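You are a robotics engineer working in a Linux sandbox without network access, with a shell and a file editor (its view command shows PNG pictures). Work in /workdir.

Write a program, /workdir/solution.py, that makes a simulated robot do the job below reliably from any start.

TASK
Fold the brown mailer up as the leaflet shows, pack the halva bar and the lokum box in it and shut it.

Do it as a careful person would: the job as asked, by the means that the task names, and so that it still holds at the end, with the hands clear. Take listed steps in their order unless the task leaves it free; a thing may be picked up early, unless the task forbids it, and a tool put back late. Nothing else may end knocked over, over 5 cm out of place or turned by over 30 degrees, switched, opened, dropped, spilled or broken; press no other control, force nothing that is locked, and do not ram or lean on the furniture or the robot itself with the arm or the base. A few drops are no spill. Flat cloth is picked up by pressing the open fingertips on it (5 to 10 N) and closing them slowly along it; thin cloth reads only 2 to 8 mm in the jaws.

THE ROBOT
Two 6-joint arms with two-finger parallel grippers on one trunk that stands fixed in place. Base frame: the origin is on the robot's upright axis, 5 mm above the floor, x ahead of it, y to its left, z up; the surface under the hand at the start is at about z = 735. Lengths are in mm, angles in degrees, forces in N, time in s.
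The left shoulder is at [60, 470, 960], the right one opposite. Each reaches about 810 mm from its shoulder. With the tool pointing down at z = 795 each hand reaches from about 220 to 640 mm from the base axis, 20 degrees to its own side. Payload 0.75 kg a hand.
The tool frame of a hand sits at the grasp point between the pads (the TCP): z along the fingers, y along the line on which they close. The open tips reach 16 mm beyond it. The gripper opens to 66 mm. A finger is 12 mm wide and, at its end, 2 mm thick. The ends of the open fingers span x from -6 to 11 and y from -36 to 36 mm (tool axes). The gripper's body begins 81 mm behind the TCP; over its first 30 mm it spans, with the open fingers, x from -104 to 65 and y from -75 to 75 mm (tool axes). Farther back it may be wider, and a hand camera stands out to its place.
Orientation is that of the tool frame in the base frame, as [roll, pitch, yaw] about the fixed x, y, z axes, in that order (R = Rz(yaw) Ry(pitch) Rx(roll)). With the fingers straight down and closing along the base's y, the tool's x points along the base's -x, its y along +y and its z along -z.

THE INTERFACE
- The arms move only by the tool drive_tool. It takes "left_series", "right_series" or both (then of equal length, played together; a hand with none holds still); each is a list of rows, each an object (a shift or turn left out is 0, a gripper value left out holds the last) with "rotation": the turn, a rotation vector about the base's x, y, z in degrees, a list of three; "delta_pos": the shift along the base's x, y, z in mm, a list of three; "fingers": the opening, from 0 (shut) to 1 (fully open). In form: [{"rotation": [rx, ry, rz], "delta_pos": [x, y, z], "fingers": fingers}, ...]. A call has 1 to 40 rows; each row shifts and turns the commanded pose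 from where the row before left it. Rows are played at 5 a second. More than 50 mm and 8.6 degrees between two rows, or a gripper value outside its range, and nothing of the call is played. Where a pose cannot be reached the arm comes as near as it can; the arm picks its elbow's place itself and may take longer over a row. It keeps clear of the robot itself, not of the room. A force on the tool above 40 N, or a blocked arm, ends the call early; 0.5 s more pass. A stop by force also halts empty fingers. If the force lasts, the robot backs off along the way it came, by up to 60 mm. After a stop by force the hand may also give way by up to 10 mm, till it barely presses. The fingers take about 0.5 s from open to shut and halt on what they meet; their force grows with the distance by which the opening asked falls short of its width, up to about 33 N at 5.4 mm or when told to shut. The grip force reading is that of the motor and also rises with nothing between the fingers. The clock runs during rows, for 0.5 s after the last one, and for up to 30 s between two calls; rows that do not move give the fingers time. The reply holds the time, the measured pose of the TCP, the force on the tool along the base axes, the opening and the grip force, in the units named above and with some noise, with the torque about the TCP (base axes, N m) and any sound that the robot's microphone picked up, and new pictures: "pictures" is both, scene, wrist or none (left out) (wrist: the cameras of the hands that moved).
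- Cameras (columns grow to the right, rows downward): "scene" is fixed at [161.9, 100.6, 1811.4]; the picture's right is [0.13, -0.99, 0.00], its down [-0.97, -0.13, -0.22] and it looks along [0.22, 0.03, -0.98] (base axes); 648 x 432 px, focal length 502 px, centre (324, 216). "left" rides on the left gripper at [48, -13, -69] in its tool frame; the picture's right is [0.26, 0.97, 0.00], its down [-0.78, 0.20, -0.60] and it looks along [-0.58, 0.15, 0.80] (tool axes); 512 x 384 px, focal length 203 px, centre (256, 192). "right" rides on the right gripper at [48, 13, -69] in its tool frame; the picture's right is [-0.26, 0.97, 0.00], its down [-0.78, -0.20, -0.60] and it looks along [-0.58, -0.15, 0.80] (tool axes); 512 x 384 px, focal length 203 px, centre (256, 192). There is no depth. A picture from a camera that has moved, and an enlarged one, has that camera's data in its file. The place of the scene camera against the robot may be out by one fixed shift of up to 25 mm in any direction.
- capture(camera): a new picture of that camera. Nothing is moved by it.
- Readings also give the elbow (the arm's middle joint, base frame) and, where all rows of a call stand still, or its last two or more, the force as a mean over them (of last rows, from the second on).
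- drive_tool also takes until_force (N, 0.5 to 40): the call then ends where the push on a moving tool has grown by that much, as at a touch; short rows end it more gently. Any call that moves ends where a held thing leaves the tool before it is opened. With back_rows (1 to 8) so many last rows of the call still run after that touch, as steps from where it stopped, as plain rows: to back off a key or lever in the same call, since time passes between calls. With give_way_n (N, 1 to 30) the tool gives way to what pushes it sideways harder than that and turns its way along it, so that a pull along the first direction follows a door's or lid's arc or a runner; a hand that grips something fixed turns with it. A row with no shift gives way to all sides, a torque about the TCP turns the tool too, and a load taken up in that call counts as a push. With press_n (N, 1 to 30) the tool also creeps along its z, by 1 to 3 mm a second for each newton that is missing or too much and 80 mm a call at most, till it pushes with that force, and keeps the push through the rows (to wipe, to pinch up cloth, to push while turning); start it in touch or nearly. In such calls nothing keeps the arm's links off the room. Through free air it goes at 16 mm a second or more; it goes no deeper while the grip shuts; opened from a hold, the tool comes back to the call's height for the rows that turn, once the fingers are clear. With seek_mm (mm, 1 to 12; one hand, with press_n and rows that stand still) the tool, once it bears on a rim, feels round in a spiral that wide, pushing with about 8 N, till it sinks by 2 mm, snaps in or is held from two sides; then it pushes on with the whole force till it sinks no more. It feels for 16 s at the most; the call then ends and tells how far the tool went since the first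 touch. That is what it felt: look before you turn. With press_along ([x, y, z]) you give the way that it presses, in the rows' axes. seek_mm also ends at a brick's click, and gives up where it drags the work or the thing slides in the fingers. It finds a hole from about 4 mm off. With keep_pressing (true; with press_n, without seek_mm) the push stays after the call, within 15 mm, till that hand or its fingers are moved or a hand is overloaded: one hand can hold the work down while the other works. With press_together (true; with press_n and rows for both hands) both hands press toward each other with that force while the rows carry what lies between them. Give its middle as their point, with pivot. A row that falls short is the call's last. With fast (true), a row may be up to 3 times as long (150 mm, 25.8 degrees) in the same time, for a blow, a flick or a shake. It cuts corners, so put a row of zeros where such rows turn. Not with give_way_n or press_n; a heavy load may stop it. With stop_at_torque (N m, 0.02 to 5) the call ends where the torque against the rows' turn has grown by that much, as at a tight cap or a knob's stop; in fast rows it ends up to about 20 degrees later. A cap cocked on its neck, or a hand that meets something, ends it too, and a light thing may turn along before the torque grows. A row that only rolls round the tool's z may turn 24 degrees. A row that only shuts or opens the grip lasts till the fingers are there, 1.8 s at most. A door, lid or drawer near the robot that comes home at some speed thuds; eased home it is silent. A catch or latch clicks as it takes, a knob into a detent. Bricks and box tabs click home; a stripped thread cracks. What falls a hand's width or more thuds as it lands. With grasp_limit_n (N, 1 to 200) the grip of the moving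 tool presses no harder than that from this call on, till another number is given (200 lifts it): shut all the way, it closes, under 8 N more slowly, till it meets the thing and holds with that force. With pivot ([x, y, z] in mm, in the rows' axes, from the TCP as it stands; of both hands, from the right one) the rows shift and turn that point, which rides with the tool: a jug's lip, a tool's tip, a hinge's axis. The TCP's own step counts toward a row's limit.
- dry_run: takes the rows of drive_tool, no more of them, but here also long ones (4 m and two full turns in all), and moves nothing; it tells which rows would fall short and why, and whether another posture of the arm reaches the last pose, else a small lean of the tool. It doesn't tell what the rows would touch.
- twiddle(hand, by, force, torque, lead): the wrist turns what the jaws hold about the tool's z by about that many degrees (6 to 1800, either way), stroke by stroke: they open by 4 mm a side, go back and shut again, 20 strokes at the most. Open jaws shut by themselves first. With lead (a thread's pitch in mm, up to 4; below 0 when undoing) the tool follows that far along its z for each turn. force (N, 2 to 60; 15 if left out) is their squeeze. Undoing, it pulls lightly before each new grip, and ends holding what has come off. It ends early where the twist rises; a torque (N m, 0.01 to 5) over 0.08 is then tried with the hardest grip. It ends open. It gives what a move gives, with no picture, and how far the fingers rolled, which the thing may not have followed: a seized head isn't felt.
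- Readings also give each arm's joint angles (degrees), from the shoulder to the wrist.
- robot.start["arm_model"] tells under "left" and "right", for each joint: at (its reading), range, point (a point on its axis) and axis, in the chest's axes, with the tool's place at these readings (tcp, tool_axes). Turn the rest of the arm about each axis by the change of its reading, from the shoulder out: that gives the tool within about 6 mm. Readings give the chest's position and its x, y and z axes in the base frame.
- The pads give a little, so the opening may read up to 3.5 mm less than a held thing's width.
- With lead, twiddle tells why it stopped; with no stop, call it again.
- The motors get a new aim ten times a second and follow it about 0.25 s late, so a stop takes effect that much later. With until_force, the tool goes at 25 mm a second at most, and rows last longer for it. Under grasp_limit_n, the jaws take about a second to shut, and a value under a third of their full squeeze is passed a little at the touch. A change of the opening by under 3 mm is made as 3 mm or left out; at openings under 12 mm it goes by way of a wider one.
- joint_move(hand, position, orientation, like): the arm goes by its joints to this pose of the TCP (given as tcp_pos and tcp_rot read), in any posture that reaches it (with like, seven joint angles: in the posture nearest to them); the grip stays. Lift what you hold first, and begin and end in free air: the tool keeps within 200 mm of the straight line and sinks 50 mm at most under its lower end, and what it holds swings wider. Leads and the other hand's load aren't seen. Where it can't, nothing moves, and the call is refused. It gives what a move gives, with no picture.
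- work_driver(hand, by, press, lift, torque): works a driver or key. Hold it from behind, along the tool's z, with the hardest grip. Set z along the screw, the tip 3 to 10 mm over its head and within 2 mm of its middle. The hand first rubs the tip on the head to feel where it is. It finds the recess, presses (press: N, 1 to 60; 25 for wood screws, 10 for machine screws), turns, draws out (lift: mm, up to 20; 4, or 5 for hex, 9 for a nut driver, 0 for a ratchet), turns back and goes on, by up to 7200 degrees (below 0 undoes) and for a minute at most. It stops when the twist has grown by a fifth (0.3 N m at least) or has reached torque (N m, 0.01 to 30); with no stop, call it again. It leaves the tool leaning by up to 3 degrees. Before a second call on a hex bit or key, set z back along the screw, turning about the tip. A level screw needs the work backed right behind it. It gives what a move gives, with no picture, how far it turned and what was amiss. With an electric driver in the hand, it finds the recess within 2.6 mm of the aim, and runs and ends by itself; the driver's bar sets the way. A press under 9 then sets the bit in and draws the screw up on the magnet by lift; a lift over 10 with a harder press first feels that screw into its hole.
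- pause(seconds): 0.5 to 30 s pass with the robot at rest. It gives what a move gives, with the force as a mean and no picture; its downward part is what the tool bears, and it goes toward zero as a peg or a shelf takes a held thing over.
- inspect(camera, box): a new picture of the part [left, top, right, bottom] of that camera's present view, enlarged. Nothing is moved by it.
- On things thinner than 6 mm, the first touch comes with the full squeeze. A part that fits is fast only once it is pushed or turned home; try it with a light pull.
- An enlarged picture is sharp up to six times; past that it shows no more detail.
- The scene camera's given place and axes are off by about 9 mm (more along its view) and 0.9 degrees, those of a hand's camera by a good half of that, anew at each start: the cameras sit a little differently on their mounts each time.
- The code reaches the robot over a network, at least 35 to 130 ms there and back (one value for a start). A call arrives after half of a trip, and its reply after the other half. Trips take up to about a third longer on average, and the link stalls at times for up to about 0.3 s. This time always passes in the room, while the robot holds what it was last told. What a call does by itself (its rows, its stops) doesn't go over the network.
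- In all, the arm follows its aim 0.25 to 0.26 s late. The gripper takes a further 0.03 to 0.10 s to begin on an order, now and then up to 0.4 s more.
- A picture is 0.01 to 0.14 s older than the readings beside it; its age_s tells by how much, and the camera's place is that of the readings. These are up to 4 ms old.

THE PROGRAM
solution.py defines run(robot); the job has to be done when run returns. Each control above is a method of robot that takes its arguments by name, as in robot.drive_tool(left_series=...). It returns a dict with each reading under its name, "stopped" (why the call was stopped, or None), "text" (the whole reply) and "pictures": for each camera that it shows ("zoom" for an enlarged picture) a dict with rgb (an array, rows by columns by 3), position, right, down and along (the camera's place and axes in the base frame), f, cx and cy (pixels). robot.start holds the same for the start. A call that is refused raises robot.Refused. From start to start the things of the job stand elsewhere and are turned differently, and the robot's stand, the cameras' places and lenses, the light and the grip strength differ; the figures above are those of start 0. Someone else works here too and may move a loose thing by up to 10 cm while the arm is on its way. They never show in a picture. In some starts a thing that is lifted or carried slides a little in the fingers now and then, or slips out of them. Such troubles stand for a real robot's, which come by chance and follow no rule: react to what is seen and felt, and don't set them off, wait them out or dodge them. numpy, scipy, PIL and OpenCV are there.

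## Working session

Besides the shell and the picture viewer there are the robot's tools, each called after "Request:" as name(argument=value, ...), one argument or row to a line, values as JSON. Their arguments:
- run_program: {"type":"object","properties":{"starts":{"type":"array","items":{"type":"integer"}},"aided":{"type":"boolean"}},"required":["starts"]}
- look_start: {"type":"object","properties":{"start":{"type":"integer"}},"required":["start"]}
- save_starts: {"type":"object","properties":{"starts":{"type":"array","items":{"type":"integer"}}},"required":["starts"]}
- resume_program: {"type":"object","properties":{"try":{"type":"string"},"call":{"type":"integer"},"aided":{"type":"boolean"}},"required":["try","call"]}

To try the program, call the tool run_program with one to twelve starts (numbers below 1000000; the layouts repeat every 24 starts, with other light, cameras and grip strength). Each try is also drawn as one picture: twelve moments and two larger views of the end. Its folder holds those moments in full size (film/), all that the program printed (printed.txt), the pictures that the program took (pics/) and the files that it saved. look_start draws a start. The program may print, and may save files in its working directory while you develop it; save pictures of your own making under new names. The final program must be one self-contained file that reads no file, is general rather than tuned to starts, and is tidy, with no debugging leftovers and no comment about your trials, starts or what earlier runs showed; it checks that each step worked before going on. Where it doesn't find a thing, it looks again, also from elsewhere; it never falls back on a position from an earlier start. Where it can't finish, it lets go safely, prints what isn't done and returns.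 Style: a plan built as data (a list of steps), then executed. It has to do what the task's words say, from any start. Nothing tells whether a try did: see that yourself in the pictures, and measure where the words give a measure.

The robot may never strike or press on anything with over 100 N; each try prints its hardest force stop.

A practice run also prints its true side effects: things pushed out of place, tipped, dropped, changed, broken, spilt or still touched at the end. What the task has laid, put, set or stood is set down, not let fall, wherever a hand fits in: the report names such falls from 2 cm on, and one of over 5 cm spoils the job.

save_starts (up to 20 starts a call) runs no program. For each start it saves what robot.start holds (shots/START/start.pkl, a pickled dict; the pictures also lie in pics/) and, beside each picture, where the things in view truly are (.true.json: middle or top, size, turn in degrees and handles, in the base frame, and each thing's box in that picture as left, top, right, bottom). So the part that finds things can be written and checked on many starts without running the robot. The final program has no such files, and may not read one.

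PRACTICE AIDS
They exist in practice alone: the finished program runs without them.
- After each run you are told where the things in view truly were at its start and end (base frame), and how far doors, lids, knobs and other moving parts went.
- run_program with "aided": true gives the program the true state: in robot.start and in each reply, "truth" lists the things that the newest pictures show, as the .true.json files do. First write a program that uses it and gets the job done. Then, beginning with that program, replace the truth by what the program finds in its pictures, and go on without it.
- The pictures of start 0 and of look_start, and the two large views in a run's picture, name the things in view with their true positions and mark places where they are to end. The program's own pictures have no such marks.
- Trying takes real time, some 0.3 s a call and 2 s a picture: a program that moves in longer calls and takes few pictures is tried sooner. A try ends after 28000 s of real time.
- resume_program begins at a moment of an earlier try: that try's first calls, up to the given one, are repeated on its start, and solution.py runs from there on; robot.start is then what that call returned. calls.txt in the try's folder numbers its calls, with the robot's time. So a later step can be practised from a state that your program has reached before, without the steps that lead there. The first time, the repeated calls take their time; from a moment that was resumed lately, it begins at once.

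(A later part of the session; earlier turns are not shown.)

```bash
cd /workdir && sed -n 1,360p src/job.py
```

```text
# ---------------------------------------------------------------- the job

ROUGH_TABLE = 737.0
TABLE, FLOOR = -CARD / 2, CARD / 2  # heights in the mailer's frame
SETTING_TIME = 9.0  # a fold that is held this long springs back least

# Where the mailer is worked on: x, y and azimuth, written for a lid that points toward the right hand.
LIFTING, FOLDING, RAISING, FACING = (350, -60, -162), (345, 165, -172), (345, -30, -172), (352, 0, -90)


def sliding_paths(stages):
    """Fingertip paths on two small panels that take the blank through as many of these stages as can be."""
    spots = [(s * x, y, FLOOR) for s in (-1, 1) for x, y in ((120, -88), (135, 0), (195, 0), (120, 88), (112, 190))]
    tracks = [np.array([stage.to_base(spot) for stage in stages]) for spot in spots]

    def poses(side, track):
        ways = np.gradient(track, axis=0)
        ways /= np.linalg.norm(ways, axis=1, keepdims=True) + 0.2
        return [BASE.pose(point, polar(15, -100 * SIDE[side]), force=3.6 * way - 8 * UP)
                for point, way in zip(track, ways)]

    room = {side: [np.minimum([570 - stretch(side, pose) for pose in poses(side, track)], track[:, 0] - 255)
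                   for track in tracks] for side in SIDE}
    choices = []
    for i, left in enumerate(tracks):
        for j, right in enumerate(tracks):
            margin = np.minimum.accumulate(np.min([room['left'][i], room['right'][j], (left - right)[:, 1] - 170], 0))
            count = int((margin > 0).sum())
            choices.append((count, margin[count - 1], i, j))
    count, _, i, j = max(choices)
    if count < 2:
        raise Trouble('the blank is out of reach')
    return {'left': poses('left', tracks[i][:count]), 'right': poses('right', tracks[j][:count])}


class WallGrip:
    """A hand's hold on the faces of the front wall, and the place to which it has brought the mailer."""

    def __init__(self, side, place, along, tilt, radius):
        self.side, self.place, self.along, self.tilt, self.radius = side, place, along, tilt, radius

    def pose(self, angle, place=None, out=0.0, gap=CARD, force=(0, 0), lift=0.0):
        """A `lift` tips the mailer about the foot of its back wall."""
        half = Mailer(self.place if place is None else place).half(self.side)
        return Section(half, 'front', -1, self.along, self.tilt).pose(
            polar(self.radius + out, angle) + (-lift ** 2 / 236, lift), 90 - angle, gap, 0, force)


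class SweetGrip:
    """How the nearer hand takes a sweet across its width: upright, unless it lies too far from the robot or too near.

    If it can be, the hand's camera is turned inward, which keeps the long bracket opposite it away from the mailer.
    """

    def __init__(self, sweet):
        self.sweet, self.side = sweet, 'left' if sweet.foot[1] > 0 else 'right'
        ahead, s, is_near = azimuth(sweet.foot - shoulder(self.side)), SIDE[self.side], sweet.foot[0] < 290
        camera = ahead + s * max(wrap(s * (sweet.yaw - ahead), 94, 180), 16)
        self.frame = Frame(sweet.foot, rz(np.radians(wrap(sweet.yaw, s * 155, 180) if is_near else camera)))
        toward = azimuth(self.frame.of(sweet.foot + heading(0) if is_near else shoulder(self.side)))
        for amount in range(61):
            self.lean = np.clip(polar(amount, toward), (-25, -10), (25, 10))
            if rear(self.pose(0)) > 178 if is_near else stretch(self.side, self.pose(0)) < 568:
                break

    def pose(self, height, gap=OPEN, shift=(0, 0)):
        point = (*shift, 7 + 0.2 * abs(self.lean[1])) + height * leaning(self.lean)[:, 2]
        return self.frame.pose(point, self.lean, 0, gap)


class Job:
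    def __init__(self, robot):
        self.arms = Arms(robot)
        self.eyes = Eyes(robot, self.arms)
        self.mailer = Mailer((340, 0, ROUGH_TABLE, -90))
        self.lid_hand = None
        self.grip = None
        self.sweets, self.packer, self.carried = {}, {}, None

    @property
    def table(self):
        return self.mailer.place[2] + TABLE

    def station(self, x, y, yaw, side=None):
        s = SIDE[side or self.lid_hand]
        return np.array([x, s * y, self.mailer.place[2], s * (yaw + 90) - 90])

    def is_at(self, place, distance, angle):
        off = self.mailer.place - place
        return np.linalg.norm(off[:2]) < distance and abs(off[3]) < angle

    # ------------------------------------------------------------ looking

    def middle(self):
        corners = self.mailer.corners()
        return (corners.min(0) + corners.max(0)) / 2

    def stand_back(self, *sides):
        """Bring free hands to where their cameras see the mailer from both sides."""
        y = np.clip(self.middle()[1], -130, 130)
        posts = {side: OWN[side].pose((335, SIDE[side] * y - 255, self.table + 185), (0, -35), -105, OPEN)
                 for side in sides or SIDE if side not in self.arms.clamped}
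        self.arms.move({side: [post] * 2 for side, post in posts.items()
                        if np.abs(self.arms.aim[side] - within_roll(side, post)).max() > 20}, 45)

    def overview(self, middle, radius):
        """The scene camera's picture of a part of the table; a free hand that is in its way steps aside for it."""
        arms, sight = self.arms, self.eyes.scene.position - middle
        posts = {side: arms.aim[side] for side in SIDE if side not in arms.clamped
                 and np.linalg.norm(np.cross(wrist(arms.aim[side]) - middle, sight)) < 170 * np.linalg.norm(sight)}
        arms.move({side: OWN[side].pose((380, -570, self.table + 150), (0, -15), -105, OPEN) for side in posts}, 45)
        view = self.eyes.take('scene', middle, radius)
        arms.move({side: [post] * 2 for side, post in posts.items()}, 45)
        return view

    def calibrate(self):
        """Look at the flat blank from several sides to learn where the hands and the cameras truly are."""
        arms, eyes = self.arms, self.eyes
        rest = {side: OWN[side].pose((330, -300, 900), (0, -10), 240, OPEN) for side in SIDE}
        arms.move(rest, 45)
        arms.measure_lag()
        views = [self.overview(np.array([360, 0, ROUGH_TABLE]), 300)]
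        for side in SIDE:
            for point, lean, toward, camera in (((330, -150, 880), 0, 0, 250), ((290, -60, 840), 40, -80, 180),
                                                ((300, -20, 860), 0, 0, 160), ((360, -60, 860), 25, 170, 215),
                                                ((420, -120, 870), 0, 0, 330), ((380, -130, 840), 25, -45, 290)):
                arms.move({side: [OWN[side].pose(point, polar(lean, toward), camera, OPEN)] * 3}, 45)
                views.append(eyes.take(side))
            arms.move({side: rest[side]}, 45)
        self.mailer = eyes.calibrate(views, ROUGH_TABLE)
        self.lid_hand = 'right' if self.mailer.place[3] < -90 else 'left'

    def look(self, expected=()):
        """Find the mailer's place and folds anew; `expected` names hinges that should have moved, and to where.

        It is looked at again, from where suits it then, if it has moved far or does not fit the pictures.
        """
        for _ in range(3):
            self.stand_back()
            before, middle = self.mailer.place, self.middle()
            radius = 60 + (np.abs(self.mailer.corners() - middle)[:, :2] / (1, 1.4)).max()
            views = [self.overview(middle, radius)]
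            views += [self.eyes.take(side) for side in SIDE if self.grip or side not in self.arms.clamped]
            self.mailer, misfit = track(self.mailer, views, dict(expected))
            if misfit < 0.08 and self.is_at(before, 35, 15):
                return
        raise Trouble('the mailer is not seen clearly')

    # ------------------------------------------------------------ the sweets

    def survey(self, side):
        """Pictures of one hand's half of the table."""
        for x, y, camera in ((280, -400, 195), (450, -330, 195), (380, -470, 130), (380, -230, 260)):
            self.arms.move({side: [OWN[side].pose((x, y, self.table + 250), (0, 0), camera, OPEN)] * 2}, 45)
            yield self.eyes.take(side)

    def sightings(self, name):
        """Where a sweet may be: where it last was, then where it shows from above or to the hands' cameras."""
        yield self.sweets.get(name)
        self.stand_back()
        yield find_sweet(self.eyes.take('scene'), name, self.table)[0]
        first = SweetGrip(self.sweets[name]).side if name in self.sweets else 'left'
        for side in (first, OTHER[first]):
            self.stand_back(OTHER[side])
            for view in self.survey(side):
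                yield find_sweet(view, name, self.table)[0]

    def hover(self, name):
        """Bring a hand over a sweet, following it until the hand's camera finds it right below."""
        for sweet in self.sightings(name):
            for *shift, height in ((15, 0, 95), (15, 0, 95), (-10, 25, 130), (10, -25, 115)):
                if sweet is None or self.lies_in_box(sweet):
                    break
                grip = SweetGrip(sweet)
                self.stand_back(OTHER[grip.side])
                self.arms.move({grip.side: [grip.pose(z, OPEN, shift) for z in (150, height, height)]})
                sweet, whole = find_sweet(self.eyes.take(grip.side), name, self.table)
                if whole and np.linalg.norm(sweet.foot - grip.sweet.foot) < 25:
                    self.sweets[name] = sweet
                    return SweetGrip(sweet)
        raise Trouble(f'the {name} is nowhere to be seen')

    def grip_sweet(self, side, sweet):
        """Close the jaws gently on a sweet; tells their gap."""
        width = self.arms.aim[side][6] = self.arms.clamp(side, 4)
        if abs(width - sweet.size[1]) > 6:
            raise Trouble(f'the jaws have not got the {sweet.name}')
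        return width

    def pick_up(self, name):
        grip = self.hover(name)
        self.arms.settle({grip.side: [grip.pose(55), grip.pose(23)]})
        if not shows_sweet(self.eyes.take(grip.side), grip.sweet):
            raise Trouble(f'the {name} has been moved')
        self.arms.push({grip.side: grip.pose(0)})
        self.carried = grip
        return grip, self.grip_sweet(grip.side, grip.sweet)

    def folding_ground(self):
        """Outlines of the parts of the table that the blank and the hand at its flap will sweep."""
        lifting, folding, raising = (self.station(*place) for place in (LIFTING, FOLDING, RAISING))
        shapes = [Mailer(place, {'front': front}).corners()
                  for start, end, front in ((self.mailer.place, lifting, 0), (raising, folding, 75))
                  for place in np.linspace(start, end, 7)]
        half = Mailer(raising).half(self.lid_hand)
        shapes.append(np.array([half.pose((x, y, 0))[:3] for x in (10, 60) for y in (280, 400)]))
        return [cv2.convexHull(shape[:, :2].astype(np.float32)) for shape in shapes]

    def set_aside(self, name):
        """Move a sweet that lies in the way of the folding to a bare part of the table."""
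        arms, ground = self.arms, self.folding_ground()

        def is_clear(sweet, margin):
            return abs(SweetGrip(sweet).lean[0]) < 8 and all(
                cv2.pointPolygonTest(shape, point[:2].tolist(), True) < -margin
                for point in sweet.face() for shape in ground)

        grip = self.hover(name)
        side, start = grip.side, grip.sweet
        if not is_clear(start, 22):
            is_bare = bare_table(list(self.survey(side)), name)
            spots = [Sweet(name, (x, -SIDE[side] * y, self.table), yaw)
                     for x in range(320, 540, 15) for y in range(250, 580, 15) for yaw in (0, 45, 90, 135)]
            spots.sort(key=lambda spot: np.linalg.norm(spot.foot - start.foot))
            spot = next((spot for margin in (45, 25, 5) for spot in spots
                         if is_clear(spot, 32) and is_bare(spot.face(margin=margin))), None)
            if spot is None:
                raise Trouble(f'there is no room to set the {name} aside')
            (grip, width), goal = self.pick_up(name), SweetGrip(spot)
            goal.lean = grip.lean * (1, 0)
            arms.push({side: [grip.pose(20, width), goal.pose(20, width)]})
            self.sweets[name] = spot
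            arms.push({side: goal.pose(-0.5, width)}, 8)
            arms.release(side, OPEN)
            arms.push({side: goal.pose(60)})
            if not is_clear(self.hover(name).sweet, 15):
                raise Trouble(f'the {name} still lies in the way')
        self.stand_back()

    def lies_in_box(self, sweet):
        return self.mailer.is_box() and (np.abs(self.mailer.from_base(sweet.foot)[:2]) < (98, 59)).all()

    def lies_well(self, sweet):
        """Whether a sweet lies flat in the box and leaves room for the wings and the flap."""
        return not sweet.slope and (np.abs(self.mailer.from_base(sweet.face())[:, :2]) < (82, 51)).all()

    def over_box(self, side, point, gap=OPEN, lean=0.0, tilt=-3.0):
        """The hand leans outward by `lean`; a little `tilt` toward the front wall keeps it off the open lid."""
        return self.mailer.half(side).pose(point, (lean, tilt), 180, gap)

    def find_in_box(self, name, side, level):
        """Look into the box for a sweet that lies on this level."""
        for x in (-15, 30, -50):
            self.arms.move({side: [self.over_box(side, (x, -30, 120))] * 2})
            sweet, whole = find_sweet(self.eyes.take(side), name, self.mailer.place[2] + FLOOR + level)
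            if whole:
                break
        self.arms.move({side: self.over_box(side, (190, -35, 150), lean=15)})
        return sweet if sweet and self.lies_in_box(sweet) else None

    def bring_to_box(self, name):
        """Pick a sweet up and hold it over the middle of the box. Gives the hand, its gap and its lean."""
        grip, width = self.pick_up(name)
        side, lean, lifted = grip.side, -grip.lean[0], grip.pose(15, width)
        way = [self.over_box(side, point, width, lean, tilt) for *point, tilt in (
            (*self.mailer.half(side).of(lifted[:3]), -3), (190, -22, 22, -3), (175, -18, 88, -8), (85, -12, 88, -8),
            (20, -10, 86, -6), (0, -7, 70, -3))]
        self.packer[name] = side
        self.arms.push({side: [lifted, *way[:-1]]})
        self.arms.settle({side: way[-2:]})
        return side, width, lean

    def take_up_in_box(self, side, sweet, level):
        """Grip a sweet that has slipped into the box and hold it over the middle. Gives the same as bring_to_box."""
        arms, gap = self.arms, sweet.size[1] + 12
        x, y = np.clip(self.mailer.half(side).of(sweet.foot)[:2], (-65, -22), (65, 18))
        tilt = np.interp(y, (-20, 15), (3, -13))
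        arms.settle({side: [self.over_box(side, (x, -30, 110), gap),
                            *(self.over_box(side, (x, y, z), gap, 0, tilt) for z in (85, 55))]})
        arms.push({side: self.over_box(side, (x, y, FLOOR + level + 6), gap, 0, tilt)}, 15)
        width = self.grip_sweet(side, sweet)
        arms.push({side: [self.over_box(side, (x, y, level + 24), width, 0, tilt),
                          self.over_box(side, (0, -7, level + 24), width)]}, 15)
        return side, width, 0

    def pack(self, name, level):
        """Lay a sweet in the middle of the box, at this height over its floor."""
        self.face_robot()
        arms, side = self.arms, self.packer.get(name)
        sweet = side and self.find_in_box(name, side, level)
        if sweet and self.lies_well(sweet) and abs(self.mailer.from_base(sweet.foot)[1]) > 19:
            return  # no finger fits between it and the wall
        side, width, lean = self.take_up_in_box(side, sweet, level) if sweet else self.bring_to_box(name)
        arms.push({side: self.over_box(side, (0, -7, FLOOR + level + 7.5), width, lean)}, 15)
        arms.release(side, width + 7)
        arms.push({side: [self.over_box(side, point, width + 7, lean) for point in ((0, -8, 70), (0, -30, 110))]})
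        sweet = self.find_in_box(name, side, level)
        if not (sweet and self.lies_well(sweet)):
            raise Trouble(f'the {name} does not lie well in the box')

    # ------------------------------------------------------------ the front and back walls

    def slide_blank(self):
        """Slide and turn the flat blank under one fingertip of each hand, till each hand has one end of it."""
        goal = self.station(*LIFTING)
        for _ in range(8):
            if self.is_at(goal, 12, 5):
                return
            stages = [Mailer(place) for place in np.linspace(self.mailer.place, goal, 11)]
            paths = sliding_paths(stages)
            self.arms.settle({side: [shifted(path[0], 50 * UP), shifted(path[0], 5 * UP)]
                              for side, path in paths.items()}, 4)
            self.arms.push({side: [shifted(path[0]), shifted(path[0], force=-8 * UP), *path,
                                   shifted(path[-1], force=-8 * UP), shifted(path[-1]), shifted(path[-1], 40 * UP)]
                            for side, path in paths.items()}, 12)
            self.mailer = stages[len(paths['left']) - 1]
            self.look()
        raise Trouble('the blank does not slide into place')

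    def pinch_up(self, name, camera, length):
        """Bend a flat panel up: pinch it between its edge and its crease, and lean the hand over the crease."""
        arms, side, angle = self.arms, self.lid_hand, max(self.mailer[name], 0)
        section = Section(self.mailer.half(side), name, camera, 35)
        edge = polar(length, angle)[0]
        gap = min(OPEN, edge + 7)
        arms.settle({side: [section.pose((edge + 4, z), 2.6, gap, 1) for z in (90, TABLE + 5)]})
        arms.push({side: [section.pose((edge + 4, TABLE), 2.6, gap, 1),
                          section.pose((edge + 3, TABLE), 2.6, gap, 1, (0, -22))]})
        gap = arms.clamp(side, 26, edge - 6.5)
        pivot = section.of(arms.where(side, -arms.aim[side][7])[:3])

        def leant(lean, gap=gap, press=22, up=0):
            return section.pose(pivot + (0, up + polar(2, -lean)[1]), lean, gap, -1, (0, -press))

        arms.aim[side] = leant(2.6)
        with contextlib.suppress(Trouble):
            arms.push({side: [*map(leant, (1, -1, -6, -20)), leant(angle - 55, press=15)]})
            arms.push({side: leant(angle - 35, press=10)})
        arms.release(side, OPEN)
        arms.push({side: [leant(angle - 30, OPEN, 0), leant(angle - 20, OPEN, 0, 12), leant(0, OPEN, 0, 90)]})

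    def take_front_wall(self, side, along=-35, tilt=10, radius=38):
        if self.grip is None:
            grip, angle = WallGrip(side, self.mailer.place, along, tilt, radius), max(self.mailer['front'], 36)
            entry = shifted(grip.pose(angle, out=40, gap=44), 0.8 * (self.mailer['front'] - angle) * UP)
            self.arms.settle({side: [shifted(grip.pose(angle, out=52, gap=44), 60 * UP), entry]}, 4)
            self.arms.settle({side: [entry, grip.pose(angle, gap=30)]})
            self.arms.grip_card(side)
            self.grip = grip
        return self.grip

    def leave_front_wall(self, angle):
        grip, self.grip = self.grip, None
        self.arms.release(grip.side, 32)
        self.arms.move({grip.side: grip.pose(angle, out=125, gap=32)})

    def fold_front_wall(self):
        """Fold the front wall far over, so that it springs back upright, and keep hold of it."""
```

```bash
cd /workdir && sed -n 360,690p src/job.py
```

```text
        """Fold the front wall far over, so that it springs back upright, and keep hold of it."""
        arms, grip = self.arms, self.take_front_wall(OTHER[self.lid_hand])
        start, folding, raising = grip.place, self.station(*FOLDING), self.station(*RAISING)
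        arms.push({grip.side: [
            grip.pose(max(angle, self.mailer['front']), start + share * (folding - start), force=(0, -press))
            for share, angle, press in ((0, 45, 2), (0.25, 60, 3), (0.5, 75, 3), (0.75, 90, 4), (1, 105, 4),
                                        (1, 120, 4), (1, 140, 5), (1, 149, 6))]})
        arms.wait(SETTING_TIME)
        arms.push({grip.side: [grip.pose(angle, folding + share * (raising - folding), force=(0, -press))
                               for share, angle, press in ((0, 120, 3), (0.2, 100, 2), (0.5, 88, 1), (1, 86, 0))]})
        self.mailer.place = grip.place = raising

    def carry(self, side, goal):
        """Slide the mailer to a place by its front wall, and keep hold of that."""
        grip = self.take_front_wall(side)
        if np.abs(goal - grip.place).max() > 1:
            self.arms.push({grip.side: [grip.pose(88, place) for place in np.linspace(grip.place, goal, 6)]})
            self.mailer.place = grip.place = goal
        return grip

    def raise_back_wall(self):
        """Lift the lid by its flap and push it toward the held front wall, which raises the back wall."""
        arms, side = self.arms, self.lid_hand
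        grip, half = self.carry(OTHER[side], self.station(*RAISING)), self.mailer.half(side)
        flap, back = Section(half, 'flap', -1, 35), Section(half, 'back', -1, 35)
        arms.settle({side: [flap.pose((70, 110), 52, 44), flap.pose(polar(77, 31), 52, 44),
                            flap.pose(polar(24, 38), 52, 24)]})
        arms.grip_card(side)

        def swing(*stages):
            paths = {side: [], grip.side: []}
            for angle, push in stages:
                slope = angle + np.interp(angle, (0, 15, 30, 60), (36, 12, -6, -20))
                point = polar(177, angle) + polar(24, slope) - (2.5 * push * polar(1, angle)[1] ** 2, 0)
                paths[side].append(back.pose(point, 90 - slope, CARD, 0, (-push, 0)))
                paths[grip.side].append(grip.pose(86, force=(-push, 0)))
            arms.push(paths)

        swing((8, 0), (18, 1), (30, 2), (45, 3), (60, 4), (78, 4.3), (98, 4.2))
        arms.wait(SETTING_TIME)
        swing((78, 2.6), (62, 1.3), (54, 0))
        arms.release(side, 40)
        arms.move({side: back.pose(polar(265, 50), 52, 40)})

    def fold_back_wall(self):
        """Push the back wall far over with the fingertips, while the other hand pulls the front wall aside."""
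        arms, side = self.arms, self.lid_hand
        grip = self.carry(OTHER[side], self.station(*RAISING))
        back = Section(self.mailer.half(side), 'back', -1, 35)

        def swing(*stages):
            paths = {side: [], grip.side: []}
            for angle, effort in stages:
                force = effort * polar(min(crease(190, angle), 6.8 * (angle - 44)) / 60, angle + 105)
                point = polar(np.interp(angle, (90, 140), (76, 62)), angle) + polar(4, angle - 90)
                paths[side].append(back.pose(point, np.interp(angle, (70, 100, 160), (70, 50, 15)), force=force))
                paths[grip.side].append(grip.pose(np.interp(angle, (85, 120), (90, 52)), force=(force[0], 0)))
            arms.push(paths, 12)

        arms.move({side: [back.pose(point, lean) for point, lean in (
            ((245, 170), 50), ((200, 130), 53), ((170, 25), 53), ((80, 20), 55), ((56, 56), 70))]})
        swing(*((angle, 1) for angle in (60, 72, 85, 100, 112, 120, 128)))
        arms.wait(SETTING_TIME)
        swing(*((angle, (angle - 80) / 55) for angle in (120, 110, 100, 80)))
        arms.push({side: back.pose((100, 100), 60)}, 12)
        arms.move({side: back.pose((190, 130), 55)})

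    def square_box(self, goal):
        """Push the box sideways and square it between the fingertips of both hands."""
        def beside(side, place, out=0.0, up=0.0, push=0.0):
            return Mailer(place).half(side).pose((100 + out, 0, 34 + up), (58, 0), 0, OPEN, force=(-push, 0, 0))

        places = np.linspace(self.mailer.place, np.r_[self.mailer.place[0], goal[1:]], 6)
        self.arms.settle({side: [beside(side, places[0], *at) for at in ((110, 130), (60, 40), (12, 0))]
                          for side in SIDE}, 4)
        self.arms.push({side: [beside(side, place, 0, 2, 4) for place in places] for side in SIDE}, 12)
        self.arms.push({side: [beside(side, places[-1], *at) for at in ((20, 4), (110, 130))] for side in SIDE}, 20)
        self.mailer.place = places[-1]

    def face_robot(self):
        """Bring the mailer to where each hand has one side of it, unless it lies so."""
        goal, is_box = self.station(*FACING), self.mailer.is_box()
        limits = np.array((35, 18, 1, 4) if is_box else (24, 48, 1, 7))
        for slack in (1, 1.2, 1.4, 1.6):
            is_off = np.abs(self.mailer.place - goal) > slack * limits
            if not is_off.any():
                return
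            if is_box and (self.mailer['lid'] > 15 or not is_off[0]):
                self.square_box(goal)
            else:
                self.carry('left' if self.mailer.place[3] < -90 else 'right', goal)
                self.leave_front_wall(88)
            self.look()
        raise Trouble('the mailer does not stay in its place')

    # ------------------------------------------------------------ the ears and the side walls

    def fold_ears(self, side):
        """Sweep one side's ears far in with the fingertips, while the other hand pins the floor down."""
        self.face_robot()
        arms, mailer, holder, half = self.arms, self.mailer, OTHER[side], self.mailer.half(side)

        def at_ear(wall, angle, effort=1.0, off=0.0):
            height = (59 + np.interp(angle, (0, 140), (24, 13))) * PANELS[wall][2][1]
            point, R = on_panel(f'right {wall} ear', (133, height, -7 - off),
                                {wall: np.interp(angle, (0, 50), (mailer[wall], 90)), f'right {wall} ear': angle})
            lean = polar(40, -0.13 * angle) if wall == 'back' else polar(35, 10)
            return half.pose(point, lean, -20, force=1.6 * effort * min(1, angle / 30) * R[:, 2])

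        pin = half.pose((-38, -5, CARD), (-20, 0), 0, OPEN)
        arms.settle({holder: [half.beside(pin, (-90, -20, 135)), shifted(pin, 110 * UP), shifted(pin, 4 * UP)]})
        arms.push({holder: [pin, shifted(pin, force=-21 * UP)]})
        for wall in ('back', 'front'):
            start, end = at_ear(wall, 0, 0, 28), at_ear(wall, 68, 0)
            arms.settle({side: [half.beside(start, (45, 0, 90)), half.beside(start, (35, 0, 0)), start]}, 4)
            arms.push({side: [at_ear(wall, angle) for angle in np.linspace(0, 151, 7)]}, 15)
            arms.wait(SETTING_TIME)
            arms.push({side: [at_ear(wall, 126, 0.5), at_ear(wall, 101, 0), end, shifted(end, 80 * UP)]})
        arms.push({holder: [pin, shifted(pin, 10 * UP), shifted(pin, 110 * UP), half.beside(pin, (-90, -20, 135))]})

    def raise_side_wall(self, side):
        """Tip the mailer up by its front wall, reach under a side panel, and sweep that upright."""
        self.face_robot()
        arms, holder = self.arms, OTHER[side]
        grip = self.take_front_wall(holder, 35, 20, 28)
        self.mailer.place = grip.place = self.station(355, 35, -90, side)

        def under(point, lean, along=-28, push=0):
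            return Section(self.mailer.half(side), 'right outer', -1, along).pose(point, lean, force=(-push, 0))

        arms.push({holder: grip.pose(88, lift=52)}, 15)
        arms.settle({side: [under((160, 130), 42), under((146, 9), 42)]})
        arms.push({side: [under((114, 9), 42), under((105, 30), 45)]}, 15)
        arms.push({holder: [grip.pose(89), grip.pose(90, force=(0, -12))]})
        arms.push({side: [under((80, 60), 48, -8), under((45, 89), 48, -3, 1), under((-11, 103), 48, -3, 2)]}, 15)
        arms.push({side: [under((55, 100), 48, -3), under((105, 100), 48, -3), under((130, 160), 40, -3)],
                   holder: grip.pose(90)})
        self.leave_front_wall(90)

    def at_side_wall(self, side, point, lean=0.0, gap=0.0, force=(0, 0)):
        """The inner fingertip of a hand whose jaws straddle its side wall."""
        return Section(self.mailer.half(side), 'right outer', 1, -3, -15).pose(point, lean, gap, -1, force)

    def straddle(self, side):
        self.arms.settle({side: [self.at_side_wall(side, (-22, z), 0, 38) for z in (130, 75, 14)]})

    def hold_side(self, side):
        """Hold the mailer by its closed side wall, or else by the back ear, which also pulls the back wall upright.

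        Gives the hand's pose as a function of how much farther it is to pull.
        """
        arms, half, back = self.arms, self.mailer.half(side), self.mailer['back']
        ear = self.mailer[side + ' back ear']
        if self.mailer[side + ' outer'] > 75:
            self.straddle(side)
            arms.grip_card(side, 3)
            arms.aim[side] = self.at_side_wall(side, (-8, 14), 0, 9)
            arms.push({side: shifted(arms.aim[side], force=-10 * UP)})
            return lambda farther: arms.aim[side]

        def at_ear(angle, gap=CARD, press=0.0):
            y, z = (59, 0) + polar(21, angle) + polar(34, angle + 90)
            return half.pose((95 + polar(34, ear)[0], y, z), polar(angle - 65, -ear), 180 - ear, gap, force=-press * UP)

        start = at_ear(back, 30)
        arms.settle({side: [half.beside(start, (0, -40, 130)), half.beside(start, (0, -15, 50)), start]})
        arms.grip_card(side)
        arms.push({side: [at_ear((back + 82) / 2, press=5), at_ear(82, press=11)]}, 12)
        return lambda farther: at_ear(82 + np.clip(farther, -4, 9), press=7)

    def close_side_wall(self, side):
        """Roll a side wall over the ears, squeeze it shut and drag its tabs down into their slots.

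        Its top fits only with the back wall just short of upright: else it lands on the ear or on that wall's corner.
        """
        self.face_robot()
        arms, holder = self.arms, OTHER[side]
        pulled = self.hold_side(holder)
        self.look({'back': max(self.mailer['back'], 83)})
        at, back = functools.partial(self.at_side_wall, side), self.mailer['back']
        if self.mailer[side + ' top'] + self.mailer[side + ' inner'] < 40:
            arms.settle({side: [at((135, 150), 15), at((125, 50), 15)]})
            arms.push({side: [at((88, 66), 15), at((50, 90), 15, 15, (-1, 0))]}, 10)
            arms.push({side: [at((4, 100), 20, 35, (-1, 0)), at((-30, 93), 22, 58, (-2, -1))]}, 10)
        else:
            arms.settle({side: [at((45, 140), 38, 62), at((14, 72), 38, 62)]})
            arms.push({side: at((-30, 78), 28, 58, (-1, -1))}, 10)
        for paths in ({holder: pulled(87.5 - back)},
                      {side: at((-46, 69), 18, 54, (-1, -2))},
                      {side: [at((-48, 45), 8, 52, (0, -2)), at((-42, 25), 3, 45, (0, -2))]},
                      {side: [at((-33, 16), 0, 36, (0, -2)), at((-26, 12), 0, 28, (0, -1))]}):
            arms.push(paths, 10)
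        if arms.clamp(side, 33) < 12:
            arms.push({holder: pulled(84 - back)})
        self.seat_tabs(side)
        arms.push({holder: shifted(arms.aim[holder])})
        arms.release(holder, 30)
        arms.push({holder: self.mailer.half(holder).beside(arms.aim[holder], (0, -30, 115))})

    def seat_tabs(self, side):
        """With the wall squeezed shut, rock the jaws inward: that shears the inner wall down till its tabs click."""
        arms, at, clicks = self.arms, functools.partial(self.at_side_wall, side), self.arms.clicks
        for count, height in enumerate((17, 30, 17, 30)):
            if count:
                arms.clamp(side, 33)
            arms.push({side: at((-9, height), 0, 11, (0, 1))}, 6)
            if arms.reading[side + '_width'] < 12:
                arms.push({side: [at((-9, height - 2), 0, 11, (0, -15)),
                                  at((-9, height - 3), -10, 22 - height / 6, (0, -20))]}, 2)
                arms.push({side: shifted(arms.aim[side], force=-12 * UP)})
            arms.release(side, 21)
            arms.push({side: at((-13, 50 - height), 0, 21)})
            if count and arms.clicks >= clicks + 2:
                break
        arms.push({side: [at((-24, 33), 0, 44), self.mailer.half(side).beside(at((-24, 33), 0, 44), (0, -30, 112))]})

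    # ------------------------------------------------------------ the lid

    def fold_wing(self, side):
        """Sweep a wing far in with the fingertips, while the other hand holds the upright lid from above."""
        self.face_robot()
        arms, angles, holder = self.arms, self.mailer.angles, OTHER[side]
        half, other = self.mailer.half(side), self.mailer.half(holder)
        spot, lid = on_panel('lid', (15, 222, 0), angles)

        def at_lid(out, gap, press=0.0):
            return other.pose(spot + out * (lid[:, 1] + (0.36, 0, 0)), (20, 90 - azimuth(lid[1:, 1])), 180,
                              gap, force=-press * lid[:, 1])

        def at_wing(angle, effort=1.0, off=0.0):
            point, R = on_panel('right wing', (127, 197, -np.interp(angle, (0, 90), (9, 6)) - off),
                                {**angles, 'right wing': angle})
            return half.pose(point, (28, np.interp(angle, (0, 90, 150), (0, -3, -14))), -90,
                             force=3 * effort * min(1, angle / 60) * R[:, 2])

        clear = other.beside(at_lid(100, 40), (110, -90, 0))
        arms.settle({holder: [clear, at_lid(90, 40), at_lid(0, 30)]})
        arms.grip_card(holder)
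        arms.push({holder: at_lid(0, CARD, 12)})
        start, end = at_wing(0, 0, 16), at_wing(70, 0)
        arms.settle({side: [half.beside(at_wing(0, 0, -80), (110, 0, 90)), half.beside(start, (70, 0, 40)), start]}, 4)
        arms.push({side: [at_wing(angle) for angle in np.linspace(0, 150, 7)]}, 15)
        arms.wait(SETTING_TIME)
        arms.push({side: [at_wing(125, 0.5), at_wing(100, 0), end, half.beside(end, (70, 0, 60))]})
        arms.push({holder: at_lid(0, CARD)})
        arms.release(holder, 30)
        arms.push({holder: [at_lid(90, 30), clear]})

    def fold_flap(self, side):
        """Take the flap from the side with a level hand, and roll it and the lid forward."""
        self.face_robot()
        arms, mailer, half = self.arms, self.mailer, self.mailer.half(side)
        now = mailer['lid'], mailer['flap']

        def at_flap(lid, flap, press=0.0, gap=CARD, x=66.0, lean=90.0):
            point, _ = on_panel('flap', (x, 267.5, 0), {**mailer.angles, 'lid': lid, 'flap': flap})
            slope = mailer['back'] - 90 + lid
            return half.pose(point, (lean, 0), 180 + slope + flap, gap,
                             force=press * np.array([0, polar(0.3, slope)[1], -1]))

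        arms.settle({side: [at_flap(*now, 0, 40, 190, 50), at_flap(*now, 0, 40, 140), at_flap(*now, 0, 36, 96)]})
        arms.push({side: at_flap(*now, 0, 30)})
        arms.grip_card(side)
        arms.push({side: [at_flap(*np.maximum(now, angles), press) for *angles, press in (
            (*now, 4), (2, 20, 6), (4, 45, 6), (12, 60, 5), (25, 70, 4), (40, 85, 3), (56, 100, 3))]}, 12)
        arms.wait(SETTING_TIME)
        arms.push({side: [at_flap(48, 82, 1), at_flap(40, 62)]}, 12)
        arms.release(side, 20)
        arms.push({side: [at_flap(40, 62, 0, 20, 150), shifted(at_flap(40, 62, 0, 20, 200, 45), 40 * UP)]})

    def shut_lid(self, side):
        """With open jaws across the lid's front edge, bend the flap in behind the front wall and press the lid down.

        The other hand's fingertips keep the box from sliding away.
        """
        self.face_robot()
        arms, mailer, stop, half = self.arms, self.mailer, OTHER[side], self.mailer.half(side)
        sag = 90 - mailer['back']

        def across(slope, flap, slack=6.0, tuck=0.0, press=0.0):
            angles = {**mailer.angles, 'lid': slope + sag, 'flap': flap}
            (on_flap, _), (R, t) = on_panel('flap', (0, 272.5, -2), angles), panel_frames(angles)['lid']
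            _, y, z = (on_flap - t) @ R
            on_lid = R @ (0, y - np.sqrt(64 ** 2 - (z + 2 + slack) ** 2), -2 - slack) + t
            inward = (0, 59, 61) - on_flap
            return half.pose((on_lid + on_flap) / 2, (28, -1.04 * azimuth((on_lid - on_flap)[1:])), 0, 64,
                             force=tuck * inward / np.linalg.norm(inward) + press * R[:, 2])

        def on_lid(slope, lean, press=0.0):
            point, R = on_panel('lid', (0, 178.5, -2), {**mailer.angles, 'lid': slope + sag})
            return half.pose(point + (0, *polar(33, 180 - lean)), (28, lean), 0, OPEN, force=press * R[:, 2])

        def behind(y, z, x=0.0, push=0.0):
            return mailer.half(stop).pose((x, y, z), (55, 18), -90, force=(0, -push, 0))

        slope, flap = mailer['lid'] - sag, mailer['flap']
        arms.settle({side: [shifted(across(slope, flap), z * UP) for z in (70, 10)],
                     stop: [behind(100, 130, 100), behind(85, 50), behind(70, 48)]})
        for stages in (((slope, flap, 6, 0), (min(slope + 12, 48), flap, 6, 0.5, 0.4), (48, 70, 6, 1.8, 0.5),
                        (52, 90, 5, 2.8, 0.6), (54, 109, 1, 3.4, 0.8)), ((60, 110, 0, 2.5, 2), (68, 110, 0, 2.2, 2.5))):
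            arms.push({side: [across(*stage) for stage in stages],
                       stop: [behind(68, 48, push=max(0, stage[3] - 1) if stage[2] else 0) for stage in stages]}, 8)
        arms.push({side: [on_lid(72, -8, 3), on_lid(76, 2, 3.5)], stop: behind(74, 48)}, 12)
        arms.push({side: [on_lid(83, 8, 4), on_lid(90, 10, 5), on_lid(91, 10, 10)]}, 10)
        arms.wait(SETTING_TIME)
        arms.push({side: [on_lid(88, 10), shifted(on_lid(88, 10), 80 * UP)], stop: [behind(85, 50), behind(100, 130)]})

    # ------------------------------------------------------------ when something goes wrong

    def let_go(self):
        """Take the load off both hands, set down what they carry, and draw them back along their fingers."""
        arms, self.grip = self.arms, None
        for side in SIDE:
            with contextlib.suppress(Trouble):
                pose = arms.where(side, arms.aim[side][7])
                arms.push({side: pose})
                if side in arms.clamped and 38 < pose[6] < 55 and self.carried and pose[2] > self.table + 15:
                    arms.move({side: [shifted(pose, (self.table + 95 - pose[2]) * UP),
                                      *(self.carried.pose(z, pose[6]) for z in (88, 0))]}, 20)
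            with contextlib.suppress(Trouble):
                if side in arms.clamped:
                    arms.release(side, min(pose[6] + 20, OPEN))
        for side in SIDE:
            with contextlib.suppress(Trouble):
                pose = arms.where(side)
                if np.linalg.norm(self.mailer.corners() - pose[:3], axis=1).min() < 110 or pose[2] < self.table + 80:
                    arms.move({side: shifted(pose, -100 * tool_frame(pose)[1][:, 2])}, 20)
```

```bash
cd /workdir && cat src/arms.py src/track.py
```

```text
# ---------------------------------------------------------------- the arms

class Trouble(Exception):
    """A step did not go as planned."""


class Frame:
    """An upright frame for hand poses. Moves are written for one side; the mirrored frame serves the other."""

    def __init__(self, origin, axes):
        self.origin, self.axes = np.array(origin, float), axes

    def pose(self, point, lean=(0, 0), camera=180.0, gap=0.0, finger=0.0, force=(0, 0, 0)):
        """A fingertip at `point`, the hand leaning by so many degrees toward x and y, its camera on an azimuth.

        `finger` picks the tip that is meant: +1 or -1 along the tool's y, 0 for the middle between the two.
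        `force` is what that tip is to exert; the soft joints are commanded that much farther.
        """
        axes = self.axes
        return np.r_[self.origin + axes @ point, axes[:2, :2] @ lean, azimuth(axes @ heading(camera)), gap,
                     finger * np.sign(np.linalg.det(axes)), axes @ force]

    def beside(self, pose, by, gap=None):
        return shifted(pose, self.axes @ by, gap)

    def of(self, point):
        return (point - self.origin) @ self.axes


BASE = Frame((0, 0, 0), np.eye(3))
OWN = {side: Frame((0, 0, 0), np.diag([1.0, s, 1.0])) for side, s in SIDE.items()}


def shifted(pose, by=(0, 0, 0), gap=None, force=(0, 0, 0)):
    return np.r_[pose[:3] + by, pose[3:6], pose[6] if gap is None else gap, pose[7], force]


def leaning(lean):
    return turn(np.radians([-lean[1], lean[0], 0.0]))


def tool_frame(pose):
    R = leaning(pose[3:5]) @ rz(np.radians(pose[5])) @ np.diag([1.0, -1.0, -1.0])
    return pose[:3] - R @ (TIP + [0, pose[7] * pose[6] / 2, 0]), R


def shift_and_turn(before, after):
    return after[0] - before[0], np.degrees(Rotation.from_matrix(after[1] @ before[1].T).as_rotvec())


def within_roll(side, pose):
    """The same pose with its camera azimuth counted inside the wrist's range."""
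    pose = pose.copy()
    pose[5] = wrap(pose[5], azimuth(pose[:3] - shoulder(side)) + 180)
    return pose


def between(starts, paths, step):
    """Evenly spaced poses along the hands' paths, which pass their corners together."""
    poses = {side: [within_roll(side, starts[side])] for side in paths}
    for k in range(max(map(len, paths.values()), default=0)):
        goals = {side: within_roll(side, path[min(k, len(path) - 1)]) for side, path in paths.items()}
        legs = [goals[side] - poses[side][-1] for side in paths]
        count = 1 + int(max(max(np.linalg.norm(leg[:3]) / step, np.linalg.norm(leg[3:6]) / 6.5,
                                abs(leg[6]) / 23, np.linalg.norm(leg[8:]) / 4) for leg in legs))
        for side in paths:
            poses[side] += list(np.linspace(poses[side][-1], goals[side], count + 1)[1:])
    for row in poses.values():
        if step > 12:
            row[-1:-1] = [row[-2] + k * (row[-1] - row[-2]) for k in (0.5, 0.78, 0.93)]
    return poses


class Arms:
    """Moves the hands to true poses; the joints' zero errors are allowed for once they are known."""

    def __init__(self, robot):
        self.robot = robot
        self.reading = robot.start
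        self.zero = {side: np.zeros(6) for side in SIDE}
        self.aim = {side: self.where(side) for side in SIDE}
        self.command = {side: self.joints(side) for side in SIDE}
        self.lag = {side: np.zeros(6) for side in SIDE}
        self.sense = {side: np.zeros(6) for side in SIDE}
        self.clamped, self.clicks = {}, 0

    def joints(self, side, reading=None):
        return np.radians(np.delete((reading or self.reading)[side + '_joint angles'], 2))

    def read(self, side, reading=None):
        reading = reading or self.reading
        return (np.array(reading[side + '_tcp_pos']),
                Rotation.from_euler('xyz', reading[side + '_tcp_rot'], degrees=True).as_matrix())

    def tool(self, side, reading=None):
        """The true TCP and tool axes."""
        q, (tcp, R) = self.joints(side, reading), self.read(side, reading)
        (p0, R0), (p1, R1) = forward(side, q), forward(side, q + self.zero[side])
        return tcp + p1 - p0, R1 @ R0.T @ R

    def where(self, side, finger=0.0):
        tcp, R = self.tool(side)
        gap = self.reading[side + '_width']
        lean = np.degrees(np.arccos(np.clip(-R[2, 2], -1, 1))) * heading(azimuth(-R[:, 2]))[:2]
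        tip = tcp + R @ (TIP + [0, finger * gap / 2, 0])
        return within_roll(side, np.r_[tip, lean, azimuth(leaning(lean).T @ R[:, 0]), gap, finger, 0, 0, 0])

    def tip(self, side):
        return self.where(side, self.aim[side][7])[:3]

    def force(self, side):
        return np.array(self.reading[side + '_ft_force'])

    def commands(self, side, poses):
        """The joint commands that bring the hand to these poses, against their forces and the joints' friction."""
        q, found = inverse(side, *tool_frame(poses[0]), like=self.joints(side)), []
        for pose in poses:
            before, q = q, inverse(side, *tool_frame(pose), like=q)
            self.sense[side] = np.clip(self.sense[side] + np.degrees(q - before) / 0.25, -1, 1)
            found.append(q - self.zero[side] - sag(q) + self.lag[side] * self.sense[side]
                         + joint_loads(side, q, pose[:3], pose[8:]) / STIFFNESS)
        return np.array(found)

    def measure_lag(self):
        """Rock all joints to and fro to learn how far friction keeps each behind its command."""
        swing, reached = np.radians(2.5), {side: [] for side in SIDE}
        for way in (-1, 1, -1, 1):
            self.play({side: [np.r_[self.command[side] + way * swing * k / 5, OPEN] for k in range(1, 6)]
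                       for side in SIDE})
            for side in SIDE:
                self.sense[side] = np.full(6, way)
                reached[side].append(self.joints(side))
        for side in SIDE:
            self.lag[side] = np.clip(0.48 * (swing - np.abs(np.diff(reached[side], axis=0)).mean(0)), 0, 0.02)

    def move(self, paths, step=35.0):
        """Lead unloaded hands through their poses, from where they are."""
        for side, path in paths.items():
            self.aim[side] = shifted(self.where(side, np.atleast_2d(path)[0, 7]), gap=self.aim[side][6])
            self.command[side] = self.commands(side, [self.aim[side]])[0]
        self.push(paths, step)

    def push(self, paths, step=35.0):
        """Lead the hands through their poses, going on from the last command whatever they bear."""
        rows = {}
        for side, poses in between(self.aim, {side: np.atleast_2d(paths[side]) for side in paths}, step).items():
            rows[side] = [np.r_[q, self.clamped.get(side, pose[6])]
                          for q, pose in zip(self.commands(side, poses), poses)][1:]
            self.aim[side] = poses[-1]
        self.play(rows)

    def play(self, rows, **options):
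        """Play rows of six joint commands and a jaw opening."""
        done, count = 0, max(map(len, rows.values()), default=0)
        while done < count:
            series, owners = {side: [] for side in rows}, []
            while done < count and len(owners) < 36:
                steps = {side: shift_and_turn(forward(side, self.command[side]), forward(side, rows[side][done]))
                         for side in rows}
                parts = 1 + int(max(max(np.linalg.norm(shift) / 49, np.linalg.norm(rotation) / 8.5)
                                    for shift, rotation in steps.values()))
                for side, (shift, rotation) in steps.items():
                    series[side] += parts * [{'delta_pos': (shift / parts).tolist(),
                                              'rotation': (rotation / parts).tolist(),
                                              'fingers': float(np.clip(rows[side][done][6] / OPEN, 0, 1))}]
                    self.command[side] = rows[side][done][:6]
                done += 1
                owners += parts * [done]
            try:
                self.reading = self.robot.drive_tool(**{side + '_series': series[side] for side in rows}, **options)
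            except self.robot.Refused as refusal:
                raise Trouble(str(refusal)) from refusal
            self.clicks += ''.join(re.findall('heard:.*', self.reading['text'])).count('click')
            stop = self.reading['stopped'] or ''.join(re.findall('.*out of reach.*', self.reading['text']))
            if stop:
                for side in rows:
                    self.command[side] = self.joints(side)
                brushed = re.search(r'row (\d+) \((\w+) hand\): the held thing left', stop)
                nearly = re.search(r'row (\d+): .* short by [0-4]\.\d mm and [0-5]\.\d degree', stop)
                if nearly or (brushed and brushed[2] not in self.clamped):
                    done = owners[min(int((nearly or brushed)[1]), len(owners)) - 1]
                    continue
                for side in rows:
                    self.aim[side] = self.where(side, self.aim[side][7])
                raise Trouble(stop)

    def settle(self, paths, within=2.5):
        """Move through free air, stopping just short of the end to take out what the joints have left over."""
        ends, early = {}, {}
        for side, (*path, end) in paths.items():
            back = within_roll(side, path[-1]) - within_roll(side, end)
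            ends[side], early[side] = end, [*path, end + back * min(1, 14 / np.linalg.norm(back[:3]))]
        self.move(early)
        for _ in range(3):
            self.move(ends, step=6)
            ends = {side: end for side, end in ends.items() if np.linalg.norm(self.tip(side) - end[:3]) > within}
            if not ends:
                break

    def clamp(self, side, force, opening=0.0):
        """Close the jaws toward an opening with this force and keep them so; tells the gap that is left."""
        self.clamped[side] = opening
        self.play({side: [np.r_[self.command[side], opening]] * 3}, grasp_limit_n=force)
        return self.reading[side + '_width']

    def grip_card(self, side, layers=1):
        """Clamp card by its faces."""
        self.aim[side][6] = self.clamp(side, 33)
        if abs(self.aim[side][6] + 0.8 - layers * CARD) > 0.7 + 0.6 * layers:
            raise Trouble('the jaws have not got the card')

    def release(self, side, gap):
        self.clamped.pop(side, None)
        self.play({side: [np.r_[self.command[side], gap]] * 2})
        tcp, R = tool_frame(self.aim[side])
        self.aim[side] = np.r_[tcp + R @ (TIP + [0, self.aim[side][7] * gap / 2, 0]), self.aim[side][3:6], gap,
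                               self.aim[side][7:]]

    def wait(self, seconds):
        self.reading = self.robot.pause(seconds=seconds)


# ---------------------------------------------------------------- following the mailer
# The mailer is drawn at a trial place with trial folds, and compared with the pictures. Scores are in square mm.

BARE_COST = 2.5  # for each square mm of card that is drawn over bare background
EDGE_WORTH = 8.0  # for each mm of edge that shows where it is drawn
FOLD_COST = dict.fromkeys(PANELS, 6.0) | {'lid': 30.0}  # for each degree by which an idle hinge has moved


def panel_chart():
    """For each square mm of the flat blank, counted from (-240, -240), the number of the panel that covers it."""
    chart = np.full((480, 540), -1, np.int16)
    for number, (*_, outline) in enumerate(PANELS.values()):
        cv2.fillPoly(chart, [np.int32((np.array(outline)[:, ::-1] + 239.5) * 16)], number, shift=4)
    return chart


def cut_edges(spacing=6.0):
    """Points along the blank's cut edges: the panel's number, the point, and the piece of edge that it stands for."""
    found = []
    for number, (*_, outline) in enumerate(PANELS.values()):
        outline = np.c_[outline, np.zeros(len(outline))]
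        for a, b in zip(outline, np.roll(outline, -1, 0)):
            count = max(1, round(np.linalg.norm(b - a) / spacing))
            for point in a + (b - a) * (np.arange(count)[:, None] + 0.5) / count:
                beyond = point + np.cross(b - a, UP) / np.linalg.norm(b - a) / 2
                if all(cv2.pointPolygonTest(np.float32(other), beyond[:2], False) < 0 for *_, other in PANELS.values()):
                    found.append((number, point, (b - a) / count))
    return [np.array(column) for column in zip(*found)]


CHART, CUT_EDGES = panel_chart(), cut_edges()
SLABS = np.array([np.resize([(x, y, z) for x, y in outline for z in (-1.2, 1.2)], (24, 3))
                  for *_, outline in PANELS.values()])


def ramp(value, low, high):
    return np.clip((value - low) / (high - low), 0, 1)


class Evidence:
    """What one picture tells of the mailer: where it shows card or bare background, and where it shows edges."""

    def __init__(self, view, middle):
        self.view = view
        size = max(np.linalg.norm(middle - view.position), 150) / view.focal
        red, yellow = np.moveaxis(view.colour, -1, 0)
        card = (ramp(view.brown(), 0.4, 0.7) * ramp(1.15 * yellow - red, 0, 0.06) * ramp(view.light, 0.05, 0.12)
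                * ramp(yellow + view.light, 0.42, 0.5))  # shaded card is yellower than the dark fingers
        bare = ramp(np.linalg.norm(view.colour, axis=-1), 0.17, 0.09) * ramp(view.light, 0.3, 0.55)
        region = np.float32((card - BARE_COST * bare) * size ** 2)
        self.region = (region + cv2.dilate(region, None)) / 2  # drawn shapes come out half a pixel too large
        if view.name == 'scene':
            beam = view.project(np.array([(x, y, z) for x in (0, 170) for y in (-400, 400) for z in (770, 895)]))
            cv2.fillConvexPoly(self.region, cv2.convexHull(np.int32(beam)), 0)
        shade = cv2.GaussianBlur(np.log(view.light + 0.08), (0, 0), 0.6 / size)
        gx, gy = (cv2.Sobel(shade, -1, *order) / 8 / size for order in ((1, 0), (0, 1)))
        self.edges = np.array([
            cv2.GaussianBlur(np.tanh(np.abs(gy * c - gx * s) / 0.04) - np.tanh(np.abs(gx * c + gy * s) / 0.04) / 2,
                             (0, 0), 1.5 / size) for c, s in np.float32([polar(1, 30 * k) for k in range(6)])])
        self.edges = (self.edges - 0.15) * (cv2.dilate(np.abs(self.region), np.ones((5, 5))) > size ** 2 / 2)

    def silhouette(self, slabs):
        mask = np.zeros(self.region.shape, np.uint8)
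        for corners in np.int32(np.clip(self.view.project(slabs), -20000, 20000) * 16):
            cv2.fillConvexPoly(mask, cv2.convexHull(corners), 1, shift=4)
        return mask

    def edge_score(self, R, t, points, pieces):
        eye = np.einsum('kij,ki->kj', R, self.view.position - t)[:, None]
        flat = (points - t[:, None]) @ R
        crossing = eye[..., :2] + (flat - eye)[..., :2] * (eye / (eye - flat + 1e-9))[..., 2:]
        cell = np.clip(crossing + 240, 0, np.subtract(CHART.shape, 1)).astype(int)
        hidden = ((CHART[cell[..., 0], cell[..., 1]] == np.arange(len(R))[:, None])
                  & (flat[..., 2] * np.sign(eye[..., 2]) < -0.5)).any(0)
        pixels = self.view.project(points)
        way = self.view.project(points + pieces / 10) - pixels
        use = self.view.shows(pixels) & ~hidden
        slant = np.round(azimuth(way[use].T) / 30).astype(int) % 6
        return map_coordinates(self.edges, [slant, *pixels[use].T[::-1]], order=1) @ np.linalg.norm(pieces[use], axis=1)

    def score(self, R, t, slabs, points, pieces):
        mask = self.silhouette(slabs)
        return (cv2.mean(self.region, mask)[0] * cv2.countNonZero(mask)
                + EDGE_WORTH * self.edge_score(R, t, points, pieces))

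    def mismatch(self, slabs):
        """The area in which the picture contradicts the drawing, and the area in which it bears it out."""
        mask = self.silhouette(slabs)
        around = cv2.dilate(mask, None, iterations=25) > cv2.dilate(mask, None, iterations=2)
        inside = self.region[cv2.erode(mask, None, iterations=2) > 0]
        return self.region[around].clip(0).sum() - inside.clip(None, 0).sum() / BARE_COST, inside.clip(0).sum()


def drawing(mailer):
    (R, t), (number, points, pieces) = mailer.frames(), CUT_EDGES
    return (R, t, SLABS @ R.transpose(0, 2, 1) + t[:, None],
            np.einsum('nij,nj->ni', R[number], points) + t[number], np.einsum('nij,nj->ni', R[number], pieces))


def possible(place, angles):
    """The nearest state that the mailer can be in: a side wall stays upright only if it is locked over its ears."""
    mailer = Mailer(place, zip(PANELS, np.clip(angles, -30, 150).tolist()))
    for side in SIDE:
        if mailer[side + ' outer'] > 66:
            for name, angle in (('outer', 90), ('top', 85), ('inner', 95), ('front ear', 90), ('back ear', 90)):
                mailer.angles[f'{side} {name}'] = angle
            for name in ('front', 'back'):
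                mailer.angles[name] = min(max(mailer[name], 80), 92)
    return mailer


def track(mailer, views, expected):
    """The mailer as these pictures show it, and the share of it that does not fit them.

    `expected` gives the likely angles of the hinges just worked on.
    """
    evidence = [Evidence(view, mailer.to_base((0, 20, 40))) for view in views]
    before, after = (np.r_[mailer.place, [angles.get(name, mailer[name]) for name in PANELS]]
                     for angles in ({}, expected))
    unit = dict(zip(['x', 'y', 'z', 'yaw', *PANELS], np.eye(len(before))))
    firmness = sum(unit[name] * (2 if name in expected else FOLD_COST[name]) for name in PANELS)

    @functools.lru_cache(None)
    def scored(x):
        drawn = drawing(possible(x[:4], x[4:]))
        return sum(one.score(*drawn) for one in evidence) - firmness @ np.abs(x - after)

    def best(candidates):
        return max(candidates, key=lambda x: scored(tuple(x.round(4))))

    def climb(x, moves, steps):
        for step in steps:
            for _ in range(10):
                start = x
                for move in moves:
                    x = best([x, x - step * move, x + step * move])
                if x is start:
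                    break
        return x

    across = heading(mailer.place[3])[:2] @ [unit['x'], unit['y']]
    along = heading(mailer.place[3] + 90)[:2] @ [unit['x'], unit['y']]
    placing = [across, along, unit['yaw'] / 3, unit['yaw'] / 3 + across / 2]
    folding = [unit[name] / (3 if name in ('back', 'lid') else 1) for name in PANELS if name in expected
               or (mailer[name] > 3 and name.endswith(('front', 'back', 'lid', 'flap', 'outer')))]
    if after @ unit['back'] > 20:
        folding += [unit['flap'], unit['back'] - 1.5 * unit['lid'], unit['lid'] / 2 - 1.5 * unit['flap'],
                    along + unit['back'] / 3]
    x = best([climb(climb(x, placing, (32, 16, 8)), placing + folding, (16, 8, 4)) for x in (after, before)])
    for name in expected:
        x = best([x, *(x + unit[name] * (angle - x @ unit[name]) for angle in range(0, 121, 4))])
    x = climb(x, placing + folding, (6, 3, 1.5, 0.7))
    mailer = possible(x[:4], x[4:])
    against, backed = np.sum([one.mismatch(drawing(mailer)[2]) for one in evidence], axis=0)
    return mailer, against / (against + backed + 1)
```

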